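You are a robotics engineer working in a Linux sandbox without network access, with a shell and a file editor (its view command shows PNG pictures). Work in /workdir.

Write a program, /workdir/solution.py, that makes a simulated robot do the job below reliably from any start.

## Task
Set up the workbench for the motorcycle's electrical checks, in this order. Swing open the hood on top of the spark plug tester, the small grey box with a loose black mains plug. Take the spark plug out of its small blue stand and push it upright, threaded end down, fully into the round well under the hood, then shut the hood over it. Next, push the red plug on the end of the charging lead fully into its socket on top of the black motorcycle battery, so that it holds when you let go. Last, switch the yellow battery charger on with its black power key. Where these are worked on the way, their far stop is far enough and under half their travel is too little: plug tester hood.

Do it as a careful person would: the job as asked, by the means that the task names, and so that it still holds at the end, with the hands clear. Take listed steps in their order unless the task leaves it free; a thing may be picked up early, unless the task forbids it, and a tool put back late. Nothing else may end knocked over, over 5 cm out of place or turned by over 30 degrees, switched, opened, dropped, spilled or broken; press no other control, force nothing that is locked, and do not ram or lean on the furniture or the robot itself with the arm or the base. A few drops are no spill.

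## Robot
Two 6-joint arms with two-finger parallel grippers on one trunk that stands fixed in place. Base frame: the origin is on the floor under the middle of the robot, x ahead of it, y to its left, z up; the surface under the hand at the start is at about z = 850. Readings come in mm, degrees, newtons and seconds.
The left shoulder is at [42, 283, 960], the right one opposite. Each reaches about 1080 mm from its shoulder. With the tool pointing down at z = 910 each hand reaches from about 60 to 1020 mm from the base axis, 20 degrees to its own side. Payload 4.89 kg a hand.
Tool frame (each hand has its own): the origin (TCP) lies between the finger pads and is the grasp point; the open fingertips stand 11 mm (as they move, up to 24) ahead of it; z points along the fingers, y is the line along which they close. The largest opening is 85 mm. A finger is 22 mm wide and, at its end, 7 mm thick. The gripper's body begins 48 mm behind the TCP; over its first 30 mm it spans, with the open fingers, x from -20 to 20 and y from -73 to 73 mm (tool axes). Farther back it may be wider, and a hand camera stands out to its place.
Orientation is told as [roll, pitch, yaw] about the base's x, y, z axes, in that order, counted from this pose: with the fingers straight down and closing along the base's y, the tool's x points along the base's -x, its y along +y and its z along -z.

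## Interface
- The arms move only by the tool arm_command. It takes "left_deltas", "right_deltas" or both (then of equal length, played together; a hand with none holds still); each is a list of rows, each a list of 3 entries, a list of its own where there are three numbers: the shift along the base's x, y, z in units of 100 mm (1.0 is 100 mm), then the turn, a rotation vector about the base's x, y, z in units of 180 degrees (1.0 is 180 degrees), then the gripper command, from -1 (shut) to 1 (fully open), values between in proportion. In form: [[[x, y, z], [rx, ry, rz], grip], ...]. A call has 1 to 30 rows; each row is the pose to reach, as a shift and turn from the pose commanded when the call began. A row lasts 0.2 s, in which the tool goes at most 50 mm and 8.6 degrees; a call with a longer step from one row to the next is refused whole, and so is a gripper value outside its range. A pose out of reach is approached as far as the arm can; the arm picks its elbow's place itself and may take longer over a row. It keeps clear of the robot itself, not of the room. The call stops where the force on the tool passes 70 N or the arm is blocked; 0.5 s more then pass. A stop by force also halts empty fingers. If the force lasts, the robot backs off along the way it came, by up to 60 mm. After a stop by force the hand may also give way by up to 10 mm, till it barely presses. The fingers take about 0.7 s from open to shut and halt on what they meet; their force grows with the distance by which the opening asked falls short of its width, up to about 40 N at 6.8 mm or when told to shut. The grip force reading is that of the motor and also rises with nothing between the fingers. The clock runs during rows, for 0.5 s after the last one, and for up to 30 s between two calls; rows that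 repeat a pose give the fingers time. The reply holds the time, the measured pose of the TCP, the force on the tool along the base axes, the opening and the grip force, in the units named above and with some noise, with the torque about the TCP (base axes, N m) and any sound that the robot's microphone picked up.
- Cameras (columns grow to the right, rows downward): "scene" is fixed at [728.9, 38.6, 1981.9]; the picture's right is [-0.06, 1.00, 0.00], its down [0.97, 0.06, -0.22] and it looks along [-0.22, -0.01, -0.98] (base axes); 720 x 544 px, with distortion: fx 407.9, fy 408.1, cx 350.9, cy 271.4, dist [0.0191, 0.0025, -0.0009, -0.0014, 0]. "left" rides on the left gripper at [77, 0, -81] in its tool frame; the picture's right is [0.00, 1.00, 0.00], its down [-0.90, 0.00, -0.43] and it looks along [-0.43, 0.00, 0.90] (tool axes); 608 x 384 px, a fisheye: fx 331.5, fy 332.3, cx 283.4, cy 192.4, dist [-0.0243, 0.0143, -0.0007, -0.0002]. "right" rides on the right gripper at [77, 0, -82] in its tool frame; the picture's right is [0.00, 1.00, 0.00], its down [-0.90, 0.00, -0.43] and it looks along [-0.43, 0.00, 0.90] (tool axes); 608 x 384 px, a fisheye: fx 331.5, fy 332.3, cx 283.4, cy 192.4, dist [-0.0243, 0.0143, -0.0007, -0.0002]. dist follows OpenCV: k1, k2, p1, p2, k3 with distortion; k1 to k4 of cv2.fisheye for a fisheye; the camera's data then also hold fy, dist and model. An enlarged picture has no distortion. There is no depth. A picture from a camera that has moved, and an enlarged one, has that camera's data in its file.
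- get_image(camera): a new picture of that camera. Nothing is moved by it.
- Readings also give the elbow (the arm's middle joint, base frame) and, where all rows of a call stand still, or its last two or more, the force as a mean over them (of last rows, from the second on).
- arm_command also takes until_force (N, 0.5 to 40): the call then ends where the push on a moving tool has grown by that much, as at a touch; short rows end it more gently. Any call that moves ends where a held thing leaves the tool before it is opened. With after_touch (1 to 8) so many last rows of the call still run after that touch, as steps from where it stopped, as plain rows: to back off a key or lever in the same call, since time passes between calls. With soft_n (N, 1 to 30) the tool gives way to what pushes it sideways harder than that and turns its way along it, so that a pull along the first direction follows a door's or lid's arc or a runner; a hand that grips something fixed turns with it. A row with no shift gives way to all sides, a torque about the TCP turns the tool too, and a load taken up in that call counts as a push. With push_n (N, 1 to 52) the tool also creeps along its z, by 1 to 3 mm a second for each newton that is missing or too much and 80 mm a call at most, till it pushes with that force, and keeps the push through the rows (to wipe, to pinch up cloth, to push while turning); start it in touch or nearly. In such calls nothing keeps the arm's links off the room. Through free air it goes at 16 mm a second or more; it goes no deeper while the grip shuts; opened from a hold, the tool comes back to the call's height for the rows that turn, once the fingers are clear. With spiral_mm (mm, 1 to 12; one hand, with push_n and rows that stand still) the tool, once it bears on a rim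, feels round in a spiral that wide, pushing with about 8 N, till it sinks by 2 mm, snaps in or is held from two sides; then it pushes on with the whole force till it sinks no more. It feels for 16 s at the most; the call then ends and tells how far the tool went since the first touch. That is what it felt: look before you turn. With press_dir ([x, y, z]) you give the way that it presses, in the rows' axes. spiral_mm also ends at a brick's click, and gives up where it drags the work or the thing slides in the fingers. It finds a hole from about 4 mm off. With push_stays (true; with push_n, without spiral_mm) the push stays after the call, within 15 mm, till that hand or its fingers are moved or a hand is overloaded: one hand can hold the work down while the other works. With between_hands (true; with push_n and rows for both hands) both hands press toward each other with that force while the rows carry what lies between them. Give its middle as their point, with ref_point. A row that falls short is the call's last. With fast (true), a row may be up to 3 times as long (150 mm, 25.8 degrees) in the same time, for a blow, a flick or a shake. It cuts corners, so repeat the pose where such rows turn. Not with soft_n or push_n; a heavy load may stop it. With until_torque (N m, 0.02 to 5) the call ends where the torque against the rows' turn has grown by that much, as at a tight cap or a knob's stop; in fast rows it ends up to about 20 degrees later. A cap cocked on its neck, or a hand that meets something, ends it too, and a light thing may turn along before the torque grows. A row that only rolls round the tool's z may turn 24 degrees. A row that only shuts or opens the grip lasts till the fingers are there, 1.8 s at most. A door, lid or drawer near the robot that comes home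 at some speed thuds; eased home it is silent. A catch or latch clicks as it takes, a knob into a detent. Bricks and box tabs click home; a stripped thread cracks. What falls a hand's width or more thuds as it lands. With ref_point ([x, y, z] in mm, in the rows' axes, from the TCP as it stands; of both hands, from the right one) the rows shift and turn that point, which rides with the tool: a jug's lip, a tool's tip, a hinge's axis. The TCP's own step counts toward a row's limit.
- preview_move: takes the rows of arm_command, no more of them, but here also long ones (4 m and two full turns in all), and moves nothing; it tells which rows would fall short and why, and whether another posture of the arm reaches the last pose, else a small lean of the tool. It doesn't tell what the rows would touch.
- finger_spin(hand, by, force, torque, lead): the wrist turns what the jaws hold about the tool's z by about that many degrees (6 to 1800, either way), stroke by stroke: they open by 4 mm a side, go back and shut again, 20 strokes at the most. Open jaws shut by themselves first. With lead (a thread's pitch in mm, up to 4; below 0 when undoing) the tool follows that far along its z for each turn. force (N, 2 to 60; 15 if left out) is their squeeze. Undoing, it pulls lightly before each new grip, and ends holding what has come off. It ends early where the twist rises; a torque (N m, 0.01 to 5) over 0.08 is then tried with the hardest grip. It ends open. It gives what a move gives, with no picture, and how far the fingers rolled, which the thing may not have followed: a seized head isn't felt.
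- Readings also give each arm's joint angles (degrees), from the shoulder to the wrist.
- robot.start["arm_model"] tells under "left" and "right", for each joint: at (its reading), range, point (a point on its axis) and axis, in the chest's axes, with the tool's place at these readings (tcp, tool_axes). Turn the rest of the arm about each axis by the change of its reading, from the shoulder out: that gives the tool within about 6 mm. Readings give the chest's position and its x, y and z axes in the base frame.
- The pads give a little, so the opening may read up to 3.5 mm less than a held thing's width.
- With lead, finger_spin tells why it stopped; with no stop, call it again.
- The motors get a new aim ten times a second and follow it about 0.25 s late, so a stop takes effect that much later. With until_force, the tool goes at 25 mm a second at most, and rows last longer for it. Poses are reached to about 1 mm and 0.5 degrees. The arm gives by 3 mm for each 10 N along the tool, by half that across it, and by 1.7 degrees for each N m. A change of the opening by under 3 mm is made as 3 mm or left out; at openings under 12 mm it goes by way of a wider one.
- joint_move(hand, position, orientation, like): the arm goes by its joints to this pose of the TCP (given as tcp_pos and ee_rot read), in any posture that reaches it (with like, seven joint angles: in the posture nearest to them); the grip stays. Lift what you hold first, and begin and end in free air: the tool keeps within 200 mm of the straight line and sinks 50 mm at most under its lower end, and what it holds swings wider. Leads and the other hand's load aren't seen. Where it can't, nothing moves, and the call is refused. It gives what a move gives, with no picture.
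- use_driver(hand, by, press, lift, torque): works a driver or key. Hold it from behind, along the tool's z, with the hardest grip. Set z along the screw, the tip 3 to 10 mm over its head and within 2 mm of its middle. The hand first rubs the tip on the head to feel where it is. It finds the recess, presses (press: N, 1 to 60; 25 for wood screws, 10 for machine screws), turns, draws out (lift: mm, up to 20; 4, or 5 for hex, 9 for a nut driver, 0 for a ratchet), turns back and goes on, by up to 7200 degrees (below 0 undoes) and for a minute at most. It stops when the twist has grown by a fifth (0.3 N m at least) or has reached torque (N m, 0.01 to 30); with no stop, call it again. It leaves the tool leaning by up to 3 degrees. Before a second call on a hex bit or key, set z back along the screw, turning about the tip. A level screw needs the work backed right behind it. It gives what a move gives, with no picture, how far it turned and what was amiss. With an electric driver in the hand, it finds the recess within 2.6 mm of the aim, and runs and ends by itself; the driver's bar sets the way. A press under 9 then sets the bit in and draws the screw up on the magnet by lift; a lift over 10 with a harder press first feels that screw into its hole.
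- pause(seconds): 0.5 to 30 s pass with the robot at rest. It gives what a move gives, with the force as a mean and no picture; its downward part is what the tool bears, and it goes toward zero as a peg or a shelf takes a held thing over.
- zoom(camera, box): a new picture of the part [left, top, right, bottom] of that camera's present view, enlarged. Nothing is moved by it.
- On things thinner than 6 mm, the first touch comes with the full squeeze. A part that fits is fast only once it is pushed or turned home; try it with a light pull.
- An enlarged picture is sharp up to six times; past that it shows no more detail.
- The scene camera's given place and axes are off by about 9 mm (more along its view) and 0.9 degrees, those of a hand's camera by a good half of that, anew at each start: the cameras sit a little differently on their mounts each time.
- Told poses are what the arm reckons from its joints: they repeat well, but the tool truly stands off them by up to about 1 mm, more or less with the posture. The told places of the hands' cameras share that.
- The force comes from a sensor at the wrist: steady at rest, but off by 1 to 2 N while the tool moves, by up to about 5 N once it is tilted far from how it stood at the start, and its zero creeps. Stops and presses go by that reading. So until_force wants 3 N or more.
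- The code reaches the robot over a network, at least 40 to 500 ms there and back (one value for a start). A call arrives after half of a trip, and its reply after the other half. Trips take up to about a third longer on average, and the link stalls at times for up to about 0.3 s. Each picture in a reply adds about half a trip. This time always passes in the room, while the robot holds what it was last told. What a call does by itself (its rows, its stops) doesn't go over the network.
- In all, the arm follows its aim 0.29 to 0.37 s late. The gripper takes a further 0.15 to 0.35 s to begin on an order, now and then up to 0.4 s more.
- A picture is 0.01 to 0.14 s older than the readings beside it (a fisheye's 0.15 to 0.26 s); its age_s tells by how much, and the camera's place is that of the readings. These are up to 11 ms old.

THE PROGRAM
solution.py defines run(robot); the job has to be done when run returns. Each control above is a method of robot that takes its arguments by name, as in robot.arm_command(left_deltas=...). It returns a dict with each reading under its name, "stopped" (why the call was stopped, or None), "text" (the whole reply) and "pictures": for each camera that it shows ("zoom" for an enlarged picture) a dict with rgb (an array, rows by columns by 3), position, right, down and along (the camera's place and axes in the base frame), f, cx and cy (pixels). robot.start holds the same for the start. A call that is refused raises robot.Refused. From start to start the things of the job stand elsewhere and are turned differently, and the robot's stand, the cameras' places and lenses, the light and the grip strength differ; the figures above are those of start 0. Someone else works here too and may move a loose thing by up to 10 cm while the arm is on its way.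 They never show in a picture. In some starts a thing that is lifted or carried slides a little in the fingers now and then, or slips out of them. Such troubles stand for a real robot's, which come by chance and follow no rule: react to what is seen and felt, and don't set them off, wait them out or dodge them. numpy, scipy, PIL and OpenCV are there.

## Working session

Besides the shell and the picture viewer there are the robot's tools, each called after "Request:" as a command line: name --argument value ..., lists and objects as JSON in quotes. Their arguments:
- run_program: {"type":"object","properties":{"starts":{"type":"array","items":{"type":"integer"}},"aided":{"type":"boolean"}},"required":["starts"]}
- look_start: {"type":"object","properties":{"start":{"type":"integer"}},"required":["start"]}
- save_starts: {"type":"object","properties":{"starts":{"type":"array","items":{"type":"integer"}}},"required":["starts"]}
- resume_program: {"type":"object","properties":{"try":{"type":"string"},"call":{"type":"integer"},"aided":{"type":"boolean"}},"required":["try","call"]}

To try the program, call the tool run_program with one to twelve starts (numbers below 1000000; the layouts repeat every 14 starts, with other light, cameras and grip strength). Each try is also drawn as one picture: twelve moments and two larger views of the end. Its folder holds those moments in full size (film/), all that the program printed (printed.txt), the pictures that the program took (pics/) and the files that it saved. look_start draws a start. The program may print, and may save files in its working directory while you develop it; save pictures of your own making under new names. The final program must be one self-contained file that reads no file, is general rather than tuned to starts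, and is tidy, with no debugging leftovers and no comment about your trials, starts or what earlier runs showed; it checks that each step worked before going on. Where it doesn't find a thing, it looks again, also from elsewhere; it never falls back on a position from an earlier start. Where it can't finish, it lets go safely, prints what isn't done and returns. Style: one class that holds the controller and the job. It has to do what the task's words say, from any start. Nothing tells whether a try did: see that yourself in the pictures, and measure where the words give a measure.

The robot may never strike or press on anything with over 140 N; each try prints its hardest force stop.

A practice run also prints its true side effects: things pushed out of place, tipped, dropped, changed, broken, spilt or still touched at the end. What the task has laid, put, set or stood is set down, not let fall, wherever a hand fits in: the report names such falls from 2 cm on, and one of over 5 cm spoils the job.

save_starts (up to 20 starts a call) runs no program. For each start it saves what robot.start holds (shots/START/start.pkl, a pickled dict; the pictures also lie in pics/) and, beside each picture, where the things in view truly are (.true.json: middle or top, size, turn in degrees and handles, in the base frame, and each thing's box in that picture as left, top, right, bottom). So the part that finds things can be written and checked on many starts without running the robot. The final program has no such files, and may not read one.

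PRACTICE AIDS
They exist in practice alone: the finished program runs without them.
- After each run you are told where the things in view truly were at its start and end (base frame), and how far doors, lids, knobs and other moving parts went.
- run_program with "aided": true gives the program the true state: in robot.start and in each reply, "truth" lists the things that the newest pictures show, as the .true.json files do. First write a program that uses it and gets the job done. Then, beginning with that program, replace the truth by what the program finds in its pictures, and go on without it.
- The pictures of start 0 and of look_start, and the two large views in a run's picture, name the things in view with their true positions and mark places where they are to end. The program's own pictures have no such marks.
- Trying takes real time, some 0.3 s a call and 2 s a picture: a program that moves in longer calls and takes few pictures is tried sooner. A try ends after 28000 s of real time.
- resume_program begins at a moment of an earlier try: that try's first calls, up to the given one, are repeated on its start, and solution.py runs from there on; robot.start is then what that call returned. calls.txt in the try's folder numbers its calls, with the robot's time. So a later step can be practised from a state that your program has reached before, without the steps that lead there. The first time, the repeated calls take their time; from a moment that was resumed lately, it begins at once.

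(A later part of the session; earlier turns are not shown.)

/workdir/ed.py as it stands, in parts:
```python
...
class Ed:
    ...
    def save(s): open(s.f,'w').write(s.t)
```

```bash
cd /workdir && cmp main.py solution.py && md5sum solution.py && wc -l solution.py && ls runs | tail -14 && python3 - <<'E'
import glob
from PIL import Image, ImageDraw
runs=sorted(glob.glob('runs/043_*'))
W,H=400,300
m=Image.new('RGB',(W*4,H*3))
for i,r in enumerate(runs):
    z=sorted(glob.glob(r+'/pics/*zoom*.png'))
    im=Image.open(z[-1]).convert('RGB'); im.thumbnail((W,H))
    m.paste(im,((i%4)*W,(i//4)*H))
    ImageDraw.Draw(m).text(((i%4)*W+4,(i//4)*H+4),r,fill=(255,0,255))
m.save('tmp/a.png')
E
cat runs/043_start391588/printed.txt
```

```text
00af26f69eefc6f6b9c19ff632690a6c  solution.py
934 solution.py
042_start3011
042_start3012
043_start150923
043_start264017
043_start3013
043_start3014
043_start391588
043_start470052
043_start48211
043_start583349
043_start690731
043_start77306
043_start812464
043_start955180
Could not push the charging plug into the battery: it slipped out of the fingers
The workbench is set up.
```

View /workdir/tmp/a.png

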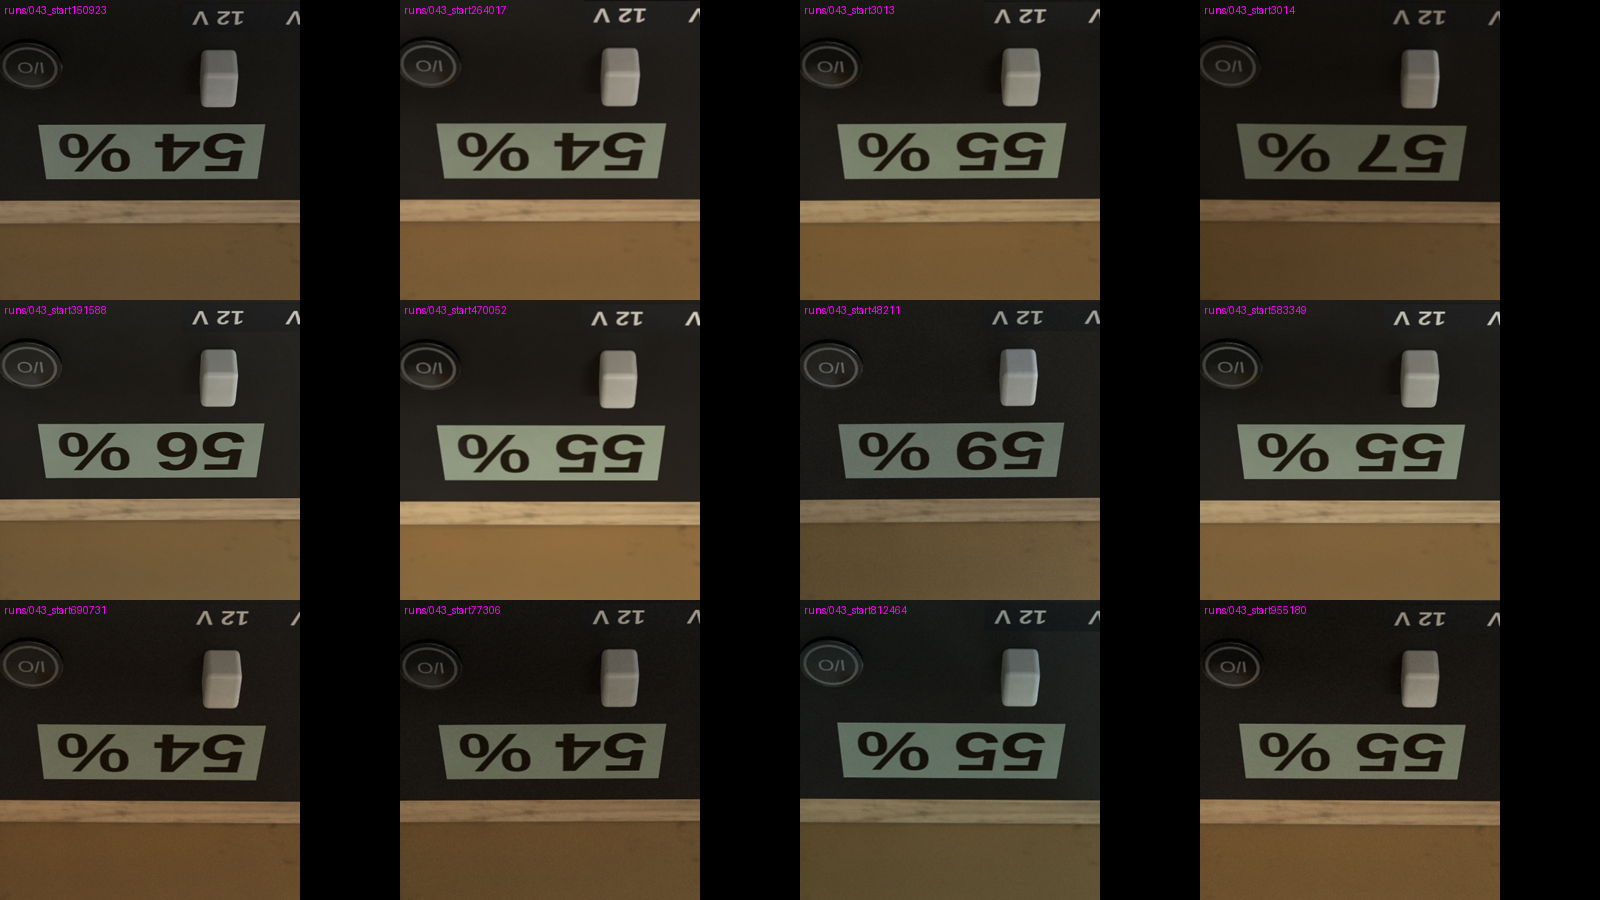

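```bash
cd /workdir && for r in runs/042_* runs/043_*; do echo "$r: $(tr '\n' '|' < $r/printed.txt)"; done; grep -n -i -E "truth|open\(|imread|imwrite|pickle|debug|start [0-9]|trial|TODO" solution.py; grep -n -E "^class |^def |^import |^from " solution.py; python3 -m py_compile solution.py && echo ok; cat runs/043_start391588/calls.txt | sed -n 1,200p | cut -c1-170 | tail -90
```

```text
runs/042_start3001: The workbench is set up.|
runs/042_start3002: The workbench is set up.|
runs/042_start3003: The workbench is set up.|
runs/042_start3004: The workbench is set up.|
runs/042_start3005: The workbench is set up.|
runs/042_start3006: The workbench is set up.|
runs/042_start3007: The workbench is set up.|
runs/042_start3008: The workbench is set up.|
runs/042_start3009: The workbench is set up.|
runs/042_start3010: The workbench is set up.|
runs/042_start3011: The workbench is set up.|
runs/042_start3012: The workbench is set up.|
runs/043_start150923: The workbench is set up.|
runs/043_start264017: The workbench is set up.|
runs/043_start3013: The workbench is set up.|
runs/043_start3014: The workbench is set up.|
runs/043_start391588: Could not push the charging plug into the battery: it slipped out of the fingers|The workbench is set up.|
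runs/043_start470052: The workbench is set up.|
runs/043_start48211: The workbench is set up.|
runs/043_start583349: The workbench is set up.|
runs/043_start690731: The workbench is set up.|
runs/043_start77306: The workbench is set up.|
runs/043_start812464: The workbench is set up.|
runs/043_start955180: The workbench is set up.|
8:import itertools
9:from types import SimpleNamespace
11:import cv2
12:import numpy as np
13:from numpy.linalg import inv, norm
14:from scipy.optimize import least_squares
15:from scipy.spatial import ConvexHull
16:from scipy.spatial.transform import Rotation
19:def pose(at=(0, 0, 0), yaw=0, pitch=0, roll=0):
26:def angles(frame):
31:def up(height):
35:def lies(frame):
40:def gap(a, b):
44:def alike(a, b):
49:def apply(frame, points):
53:def placed(frame, parts):
57:def blank(parts):
62:def corners(parts):
66:def distance(points, parts):
75:def centre(frame, parts):
80:def tumbled(frame, parts):
86:def box(xs, ys, zs):
90:def lattice(points, spacing=12):
95:def rounded(xs, ys, zs, radius):
101:def drum(width, zs, x=0, y=0):
183:class Workbench:
933:def run(robot):
ok
111 164.5 s arm_command
112 165.7 s pause
113 165.8 s zoom
114 167.6 s arm_command
115 168.8 s pause
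116 168.8 s zoom
117 171.9 s preview_move
118 173.3 s arm_command
119 175.3 s arm_command
120 180.7 s arm_command
121 183.5 s arm_command
122 184.6 s pause
123 184.7 s zoom
124 186.0 s arm_command
125 189.2 s arm_command
126 191.0 s arm_command
127 192.9 s arm_command
128 193.3 s preview_move
129 195.1 s arm_command
130 197.5 s arm_command
131 198.6 s pause
132 198.7 s zoom
133 202.2 s pause
134 202.3 s zoom
135 205.6 s arm_command
136 206.7 s pause
137 206.8 s zoom
138 208.1 s arm_command
139 212.4 s arm_command
140 213.5 s pause
141 213.6 s zoom
142 216.9 s arm_command
143 218.7 s arm_command
144 220.5 s arm_command
145 222.3 s arm_command
146 224.1 s arm_command
147 225.9 s arm_command
148 227.6 s arm_command
149 229.2 s arm_command
150 232.8 s arm_command
151 233.8 s pause
152 234.0 s zoom
153 235.2 s pause
154 235.3 s zoom
155 237.7 s arm_command
156 241.5 s arm_command
157 243.1 s arm_command
158 246.9 s arm_command
159 248.0 s pause
160 248.1 s zoom
161 249.5 s pause
162 249.6 s zoom
163 250.9 s arm_command
164 252.1 s arm_command
165 253.4 s pause
166 253.5 s zoom
167 254.7 s pause
168 254.8 s zoom
169 256.7 s arm_command
170 258.9 s arm_command
171 261.1 s arm_command
172 262.3 s pause
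173 262.4 s zoom
174 263.6 s arm_command
175 266.4 s arm_command
176 268.2 s arm_command
177 278.3 s arm_command
178 281.7 s arm_command
179 283.3 s arm_command
180 285.1 s arm_command
181 286.6 s arm_command
182 289.0 s arm_command
183 290.1 s pause
184 290.2 s zoom
185 291.5 s pause
186 291.6 s zoom
187 293.8 s arm_command
188 297.6 s arm_command
189 298.9 s arm_command
190 301.5 s arm_command
191 302.6 s pause
192 302.7 s zoom
193 304.1 s pause
194 304.2 s zoom
195 305.4 s pause
196 305.5 s zoom
197 307.2 s arm_command
198 309.1 s arm_command
199 310.3 s pause
200 310.4 s zoom
```

```bash
cd /workdir && sed -n 1,470p solution.py
```

```text
"""Sets up the workbench: spark plug into its tester, charging plug into the battery, charger on.

Things are found by laying models of their outlines over the pictures. A model is a list of convex parts, each a
pair of corner points and colour, in the order in which they cover each other; a part without a colour only hides
what lies behind it. Lengths are in mm, angles in degrees, and a pose is a 4 x 4 matrix. A hand's own axes are
those of the base when its fingers point down and close along y.
"""
import itertools
from types import SimpleNamespace

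import cv2
import numpy as np
from numpy.linalg import inv, norm
from scipy.optimize import least_squares
from scipy.spatial import ConvexHull
from scipy.spatial.transform import Rotation


def pose(at=(0, 0, 0), yaw=0, pitch=0, roll=0):
    matrix = np.eye(4)
    matrix[:3, :3] = Rotation.from_euler('ZYX', [yaw, pitch, roll], degrees=True).as_matrix()
    matrix[:3, 3] = at
    return matrix


def angles(frame):
    """Yaw, pitch and roll of a pose."""
    return Rotation.from_matrix(frame[:3, :3]).as_euler('ZYX', degrees=True)


def up(height):
    return pose([0, 0, height])


def lies(frame):
    """Whether a pose is tipped onto its side, or farther."""
    return frame[2, 2] < 0.4


def gap(a, b):
    return norm(a[:3, 3] - b[:3, 3])


def alike(a, b):
    """Whether two poses are turned much the same way."""
    return np.allclose(a[:3, :3], b[:3, :3], atol=0.2)


def apply(frame, points):
    return np.asarray(points) @ frame[:3, :3].T + frame[:3, 3]


def placed(frame, parts):
    return [(apply(frame, points), colour) for points, colour in parts]


def blank(parts):
    """The same parts without colour."""
    return [(points, None) for points, _ in parts]


def corners(parts):
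    return np.vstack([points for points, _ in parts])


def distance(points, parts):
    """How far each point lies outside the parts, near enough; negative inside."""
    least = np.full(len(points), np.inf)
    for part, _ in parts:
        faces = ConvexHull(np.vstack([part, part + 0.01])).equations
        least = np.minimum(least, (points @ faces[:, :3].T + faces[:, 3]).max(1))
    return least


def centre(frame, parts):
    """The point halfway up a model's axis."""
    return apply(frame, [0, 0, corners(parts)[:, 2].max() / 2])


def tumbled(frame, parts):
    """A model's pose, and others round the same middle in which it stands, leans or lies every way."""
    return [frame] + [pose(centre(frame, parts), yaw, tilt) @ pose(-centre(up(0), parts))
                      for tilt, step in ((0, 90), (45, 45), (90, 30)) for yaw in range(0, 360, step)]


def box(xs, ys, zs):
    return np.array(list(itertools.product(xs, ys, zs)), float)


def lattice(points, spacing=12):
    """A grid that fills the box round the points."""
    return box(*(np.linspace(min(c), max(c), int(np.ptp(c) / spacing) + 2) for c in points.T))


def rounded(xs, ys, zs, radius):
    rays = np.delete(box(*[(-1, 0, 1)] * 3), 13, axis=0)
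    core = box(*(np.add(ends, [radius, -radius]) for ends in (xs, ys, zs)))
    return (core[:, None] + radius * rays / norm(rays, axis=1, keepdims=True)).reshape(-1, 3)


def drum(width, zs, x=0, y=0):
    turns = np.radians(np.arange(0, 360, 12))
    return np.array([[x + width / 2 * np.cos(t), y + width / 2 * np.sin(t), z] for z in zs for t in turns])


SIDES = {'left': 1, 'right': -1}
SHOULDER, WRIST, ARM = (42, 283, 960), (0, 0, 290), 885
BENCH = 850
SAFE = BENCH + 270
WIDE = 85
PADS = up(-15)
TRIES = 8

# Places over which a hand looks for a lost thing, and poses (x, y, z, yaw, pitch) from which its camera is calibrated.
LOOKOUTS = [(420, 150), (420, -150), (720, -150), (720, 150)]
CALIBRATION = [(560, 150, 1120, -30, 25), (560, 260, 1120, -140, -15), (450, 330, 1120, -70, -10),
               (450, 200, 1270, 0, 10), (480, 100, 1120, 70, -10), (340, 200, 1120, 0, -20)]

# How far a model may be shifted along x, y, z and turned about them while it is fitted.
FREE = (100, 100, 100, 100, 100, 100)
UPRIGHT = (100, 100, 100, 0, 0, 100)
SLIDING = (100, 100, 0, 0, 0, 100)
STANDING = (100, 100, 1.5, 0, 0, 100)
FLOATING = (100, 100, 20, 1, 1, 100)
SWINGING = (0, 2, 0, 0, 100, 0)
SINKING = (1, 1, 10, 2, 2, 20)
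RESTING = (20, 20, 0.3, 1, 1, 20)

WOOD, GREY, SLATE, DARK, BLACK = (130, 115, 92), (62, 68, 70), (48, 47, 46), (22, 21, 20), (3, 5, 3)
STEEL, WHITE, GOLD, GREEN = (72, 70, 58), (140, 136, 126), (60, 44, 12), (103, 120, 104)
BLUE, RED, YELLOW, SMOKE = (33, 44, 57), (90, 25, 22), (120, 88, 20), (62, 65, 66)

# The tester's origin is on the bench under its well, the hood's on its hinge.
TESTER = [(rounded((-111.5, 39.4), (-69.7, 69.7), (2.5, 60), 5), GREY),
          (box((-105.7, -80.4), (-14.8, 54.5), [60]), BLACK), (drum(22, (60, 61), -90, -49), DARK),
          (drum(34, (55, 76)), GREY), (drum(34, (76, 77)), STEEL), (drum(16.8, [76.7]), DARK)]
HINGE = pose([38, 0, 62])
HOOD = [(box((-101.5, -2.5), (-31.6, 31.6), (0, 101.6)), SMOKE),
        (box((-4.5, -2.5), (-29.2, 29.2), (0, 101.6)), DARK),
        (box((-120, -101.5), (-15, 15), (98.6, 101.6)), DARK),
        (box((-101.5, -2.5), (-31.6, 31.6), (98.6, 101.6)), DARK)]
HOOD_OPEN = 80
CUPS = [pose([0, 22.4 * side, 5]) for side in (-1, 1)]
DISPLAY = box(np.linspace(11, 36, 40), np.linspace(-38, 38, 120), [73.5])
POWER_KEY = (-24.5, -42, 76)
MODELS = {
    'tester': TESTER + blank(placed(HINGE, HOOD)),
    'hood': HOOD,
    'stand': [(box((-21.5, 21.5), (-44.5, 44.5), (0, 4)), BLUE)]
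             + [(apply(cup, drum(30, (-3, 17))), BLUE) for cup in CUPS],
    'spark plug': [(drum(14, (0, 19)), DARK), (drum(19.3, (19, 35)), STEEL), (drum(11.4, (35, 69)), WHITE),
                   (drum(5.6, (69, 81.6)), STEEL)],
    'battery': [(box((-73, 73), (-43, 43), (0, 115)), SLATE),
                (rounded((-75.5, 75.5), (-43.8, 43.8), (114, 125), 1.7), SLATE), (drum(32.4, (125, 136.8)), DARK),
                (drum(18.4, [127.5]), GOLD), (drum(13.4, [127.5]), DARK), (drum(6.1, [127.5]), GOLD)]
               + [(drum(16, (125, 142), x, y), None) for x in (-60, 60) for y in (-28, 28)],
    'charging plug': [(apply(pose([0, 0, 20], pitch=90), drum(6.2, (12, 28))), DARK),
                      (np.vstack([drum(23.6, (0, 28.5)), drum(21.6, [29.5])]), RED)],
    'charger': [(rounded((-59.7, 59.7), (-79.5, 79.5), (7, 73), 8), YELLOW),
                (box((-52.9, 52.9), (-72.4, 72.4), [73.5]), DARK), (box((7.1, 39.8), (-42.8, 42.8), [73.5]), GREEN)],
}

# A loose plug is looked for standing and lying, on the bench and on top of its holder: pairs of pose and ground colour.
RESTS = {name: [(up(level) @ rest, ground) for level, ground in ((0, WOOD), top) for rest in (up(0), lying)]
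         for name, top, lying in (('spark plug', (60, GREY), pose([-41, 0, 12], pitch=95)),
                                  ('charging plug', (125, SLATE), pose([0, 15, 12], roll=90)))}

# Rim and seat are heights over the bench of a plug's foot as it enters its holder and as it sits there.
# The grips are poses of the hand on the plug, leaning less or more, that leave its foot free; the lifts are those for
# a plug that lies. Both may be turned round the plug by the spins, each at a cost, which keep the fingers off a lead.
SPARK_PLUG = SimpleNamespace(
    name='spark plug', holder='tester', rim=77, seat=60, width=11.4, push=15, pull=0,
    grips=[pose([-5, 0, 62.5], pitch=-15), pose([-18, 0, 63], pitch=-45)],
    lifts=[pose([-19, 0, z], pitch=-90) @ pose(yaw=half) for z in (50, 66, 6) for half in (0, 180)],
    spins={spin: 0 for spin in range(0, 360, 15)})
CHARGING_PLUG = SimpleNamespace(
    name='charging plug', holder='battery', rim=137, seat=127.7, width=23.6, push=30, pull=4,
    grips=[up(37), pose([-9.5, 0, 38.8], pitch=-30), pose([-15, 0, 36], pitch=-50)],
    lifts=[pose([-15, 0, 36], pitch=-50), pose([-15, 0, 36], 180, 50)],
    spins={spin + half: abs(spin) / 10 for spin in range(-45, 46, 15) for half in (0, 180)})


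class Workbench:
    def __init__(self, robot):
        self.robot = robot
        self.reading = robot.start
        self.lens = robot.start['pictures']
        self.mount = {hand: inv(self.at(hand)) @ self.told_pose(self.lens[hand]) for hand in SIDES}
        self.opening = dict.fromkeys(SIDES, WIDE)
        self.models = dict(MODELS)
        self.where = {}
        self.blocked = []
        self.load = None

    # The job

    def run(self):
        steps = [('find the things on the bench', self.survey),
                 ("open the tester's hood", lambda: self.swing_hood(HOOD_OPEN)),
                 ('push the spark plug into the well', lambda: self.plug_in(SPARK_PLUG)),
                 ("shut the tester's hood", lambda: self.swing_hood(0)),
                 ('push the charging plug into the battery', lambda: self.plug_in(CHARGING_PLUG)),
                 ('switch the charger on', self.switch_on)]
        while steps and self.attempt(*steps[0]):
            steps.pop(0)
        self.attempt('let go and take the hands away', self.withdraw)
        print('Not done: ' + '; '.join(what for what, _ in steps) if steps else 'The workbench is set up.')

    def attempt(self, what, step):
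        """Runs a step until it passes its own checks. Each step starts from whatever state it finds."""
        for _ in range(TRIES):
            try:
                step()
                return True
            except (RuntimeError, ValueError, self.robot.Refused) as trouble:
                print(f'Could not {what}: {trouble}')
        return False

    def survey(self):
        """Takes rough places from the scene camera and calibrates the hands' cameras for the close work."""
        self.park(*SIDES)
        for name in ('tester', 'stand', 'battery', 'charger', 'charging plug'):
            found = self.spot('scene', name, (650, 0), 500)
            if found is not None:
                self.where[name] = found
        for hand in SIDES:
            self.calibrate(hand)

    def swing_hood(self, goal):
        """Brings the hood to an angle, and presses it down if it stays ajar where it should be shut."""
        hand = self.locate('tester')
        slack = 6 if goal else 1
        angle = self.hood_angle(hand)
        if abs(angle - goal) > 6:
            self.lead_hood(hand, angle, goal)
            angle = self.hood_angle(hand)
        if slack < angle < 10 and not goal:
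            self.press(hand, 'tester', (-54, 0, 163.6 + 1.6 * angle), 10 + 1.6 * angle)
            angle = self.hood_angle(hand)
        if abs(angle - goal) > slack:
            raise RuntimeError(f'the hood stands at {angle:.0f} degrees')

    def lead_hood(self, hand, angle, goal):
        """Takes the hood by the sides of its tab and leads it round the hinge, feeling for the stop at the end."""
        def at_tab(turn):
            return self.where['tester'] @ HINGE @ pose(pitch=turn) @ pose([-126.5, 0, 109.5], pitch=-45)

        self.travel(hand, at_tab(angle) @ up(45), 50)
        self.confirm(hand, 'tester')
        self.reach(hand, at_tab(angle) @ up(45), at_tab(angle))
        way = np.sign(goal - angle)
        ending = goal + way * np.arange(-3.5, 1.1 if goal else 2.1, 0.5)
        try:
            self.grip(hand, 24, 30)
            if not self.follow(hand, [at_tab(a) for a in np.linspace(angle, goal - 4 * way, 20)], until_force=15):
                self.follow(hand, [at_tab(a) for a in ending], until_force=10)
        finally:
            self.models['tester'] = MODELS['tester']
            self.let_go(hand, 50)

    def plug_in(self, plug):
        """Takes a plug from wherever it is, pushes it into its holder and sees that it stays there."""
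        if self.holding():
            self.locate(plug.holder)
        else:
            self.find_plug(plug)
            self.pick(plug, plug.lifts if lies(self.where[plug.name]) else plug.grips)
        if lies(self.load.hold):
            self.lay_on_holder()
            self.locate(plug.name)
            self.pick(plug, plug.grips)
        hand = self.load.hand
        self.carry()
        home = self.push_home()
        self.let_go(hand, plug.width + 22)
        self.watch(hand, self.where[plug.holder] @ up(plug.rim), BENCH + plug.rim + 130)
        seat = self.confirm(hand, plug.holder) @ up(plug.seat)
        found = self.in_holder(hand, plug)
        if found is not None and gap(found, seat) > 3:
            found = self.measure(hand, plug.name, found)
        if not home or found is None or gap(found, seat) > 5:
            raise RuntimeError(f'the {plug.name} does not sit fully in the {plug.holder}')
        self.where[plug.name] = found

    def find_plug(self, plug):
        """Finds a plug in its holder, in the stand or wherever it has come to rest."""
        hand = self.locate(plug.holder)
        found = self.in_holder(hand, plug)
        if found is None and plug is SPARK_PLUG:
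            hand = self.locate('stand')
            found = self.check(hand, plug.name, [self.where['stand'] @ cup for cup in CUPS], RESTING)
        if found is not None:
            found = self.measure(hand, plug.name, found)
        if found is None:
            self.locate(plug.name)
        else:
            self.where[plug.name] = found

    def in_holder(self, hand, plug):
        seat = self.where[plug.holder] @ up(plug.seat)
        return self.check(hand, plug.name, [seat @ pose(yaw=yaw) for yaw in range(0, 360, 30)], SINKING)

    def pick(self, plug, grips):
        """Grasps a plug by the best of the grips and notes how it sits in the hand."""
        found = self.where[plug.name]
        hand = self.hand_for((found @ grips[0] + self.where[plug.holder])[1, 3] / 2)
        options = [(found @ pose(yaw=spin) @ grip, cost + 2 * rank)
                   for spin, cost in plug.spins.items() for rank, grip in enumerate(grips)]
        grasp = self.choose(hand, options, plug.width + 5, plug.name)
        opening = plug.width + np.clip(self.clearance(hand, [grasp], plug.width, plug.name), 6, 14)
        self.travel(hand, up(50) @ grasp, opening)
        shift = pose((self.confirm(hand, plug.name, RESTING) - found)[:3, 3])
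        self.reach(hand, up(50) @ shift @ grasp, shift @ grasp)
        try:
            self.grip(hand, 0, plug.width)
        except RuntimeError:
            self.let_go(hand, opening)
            raise
        self.load = SimpleNamespace(hand=hand, plug=plug, hold=inv(self.at(hand)) @ shift @ found, origin=self.at(hand))

    def lay_on_holder(self):
        """Lays a plug that is held crosswise on top of its holder, where the hand has room to take it by its end."""
        hand, plug = self.load.hand, self.load.plug
        shelf = self.where[plug.holder] @ pose([-50, 0, 0], -90) @ RESTS[plug.name][-1][0]
        options = [(shelf @ pose(yaw=spin) @ inv(self.load.hold), 0) for spin in plug.spins]
        self.set_down(self.choose(hand, options, plug.width, plug.name))

    def set_down(self, goal):
        hand, plug = self.load.hand, self.load.plug
        self.travel(hand, up(30) @ goal, height=BENCH)
        self.move(hand, up(-5) @ goal, 3, until_force=4)
        self.let_go(hand, plug.width + 15)

    def carry(self):
        """Brings the held plug upright over its holder, if it can with the hand facing the tester or untwisted."""
        hand, plug = self.load.hand, self.load.plug

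        def over(yaw, *offset):
            grip = inv(self.load.hold)
            rim = pose(apply(self.where[plug.holder], [0, 0, plug.rim]), yaw)
            return rim @ pose(offset, -angles(grip)[0]) @ grip

        self.move(hand, up(25) @ self.at(hand), 8)
        best = angles(self.where[plug.holder] if plug is SPARK_PLUG else self.at(hand))[0]
        for _ in range(2):
            options = [(over(best + turn, 0, 0, 15), abs(turn) / 10) for turn in range(-150, 151, 30)]
            yaw = angles(self.choose(hand, options, plug.width, plug.name))[0]
            self.travel(hand, over(yaw, -35, 40 * SIDES[hand], 25), height=BENCH)
            self.measure_hold()
            if (self.at(hand) @ self.load.hold)[2, 2] > 0.99:
                break
        self.confirm(hand, plug.holder)
        self.reach(hand, over(yaw, 0, 0, 20))
        self.confirm(hand, plug.holder)
        self.reach(hand, over(yaw, 0, 0, 15))

    def push_home(self):
        """Pushes the held plug down, feeling for the way in where it bears early, and tells whether it is home.
        One that latches has to be heard to snap and has to stand a light pull. Fails unless it can be let go."""
        hand, plug = self.load.hand, self.load.plug
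        rest, snapped = self.force(hand), False

        def proud():
            return (self.at(hand) @ self.load.hold)[2, 3] - BENCH - plug.seat

        self.move(hand, up(-proud() - 6) @ self.at(hand), 2, until_force=4)
        for _ in range(2):
            self.confirm(hand, plug.holder)
            feel = {'spiral_mm': 4} if proud() > 4 else {}
            self.command(hand, [self.at(hand)] * 12, push_n=plug.push, press_dir=[0, 0, -1], **feel)
            bottom, snapped = self.at(hand), snapped or 'heard: snap' in self.reading['text']
            for _ in range(10):
                excess = self.force(hand) - rest + plug.pull * snapped
                if excess < 1 or gap(self.at(hand), bottom) > 2:
                    break
                self.command(hand, [up(0.3 * excess) @ self.at(hand)] * 5)
            if (snapped if plug.pull else proud() < 3.5) and gap(self.at(hand), bottom) < 2:
                return True
            if proud() > 6:
                raise RuntimeError(f'the {plug.name} does not go in')
        return False

    def switch_on(self):
        hand = self.locate('charger')
        if not self.display_lit(hand):
            self.press(hand, 'charger', POWER_KEY, 8)
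            if not self.display_lit(hand):
                raise RuntimeError('its display stays blank')

    def press(self, hand, name, point, depth):
        """Presses a point on top of a thing lightly with the shut fingertips."""
        def tip_at(yaw, pitch):
            return pose(apply(self.where[name], point), yaw, pitch) @ pose([-11 * np.sign(pitch), 0, 24])

        options = [(tip_at(yaw, pitch), abs(yaw) / 20) for yaw in range(-60, 61, 20) for pitch in (-28, -20)]
        touch = inv(self.where[name]) @ self.choose(hand, options, 0, name)
        self.travel(hand, up(40) @ self.where[name] @ touch, 0)
        touch = self.confirm(hand, name) @ touch
        self.reach(hand, up(40) @ touch, up(10) @ touch)
        self.move(hand, up(-depth) @ touch, 1, until_force=7)
        self.move(hand, up(30) @ touch)

    def withdraw(self):
        """Puts back what is still held and parks both hands."""
        if self.holding():
            self.set_down(self.load.origin)
        self.park(*SIDES)

    # Moving

    def at(self, hand):
        roll, pitch, yaw = self.reading[f'{hand}_ee_rot']
        return pose(self.reading[f'{hand}_tcp_pos'], yaw, pitch, roll)

    def force(self, hand):
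        return self.reading[f'{hand}_contact_force'][2]

    def width(self, hand):
        return self.reading[f'{hand}_grip_width']

    def holding(self):
        """Whether a plug is in the fingers. One that has gone will be looked for under the hand."""
        if self.load and self.width(self.load.hand) < self.load.plug.width - 4:
            self.where[self.load.plug.name] = pose([*self.at(self.load.hand)[:2, 3], BENCH])
            self.load = None
        return self.load is not None

    def hand_for(self, y):
        """The hand that is to work at this side; the other one is taken out of its way."""
        hand = self.load.hand if self.load else 'left' if y > 10 else 'right'
        self.park(*(other for other in SIDES if other != hand))
        return hand

    def rows(self, hand, poses):
        """The rows of an arm command for the poses, with turns that stay continuous past half a turn."""
        now = self.at(hand)
        turns = Rotation.from_matrix([p[:3, :3] @ now[:3, :3].T for p in poses]).as_rotvec() / np.pi
        for last, turn in zip(turns, turns[1:]):
            if norm(turn - last) > 1:
                turn *= 1 - 2 / norm(turn)
        grip = 2 * self.opening[hand] / WIDE - 1
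        return {f'{hand}_deltas': [[((p - now)[:3, 3] / 100).tolist(), turn.tolist(), grip]
                                   for p, turn in zip(poses, turns)]}

    def command(self, hand, poses, **options):
        self.reading = self.robot.arm_command(**self.rows(hand, poses), **options)
        if self.load and not self.holding():
            raise RuntimeError('it slipped out of the fingers')

    def follow(self, hand, poses, **options):
        """Runs the hand through poses. Tells whether it ended at a touch that was asked for."""
        for first in range(0, len(poses), 22):
            part = poses[first:first + 22]
            self.command(hand, part + part[-1:], **options)
            if self.reading['stopped'] and 'until_force' in options:
                return True
            if self.reading['stopped'] or 'out of reach' in self.reading['text']:
                raise RuntimeError(self.reading['stopped'] or 'the place is out of reach')
        return False

    @staticmethod
    def line(start, goal, step=35, turn=7):
        """Poses on the way from start to goal. The yaw never passes through 180, so the wrist doesn't wind up."""
        a, b = (np.r_[p[:3, 3], angles(p)] for p in (start, goal))
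        count = int(max(gap(start, goal) / step, np.abs(b - a)[3:].sum() / turn)) + 1
        return [pose(p[:3], *p[3:]) for p in np.linspace(a, b, count + 1)[1:]]

    def move(self, hand, goal, step=35, **options):
        return self.follow(hand, self.line(self.at(hand), goal, step), **options)
```

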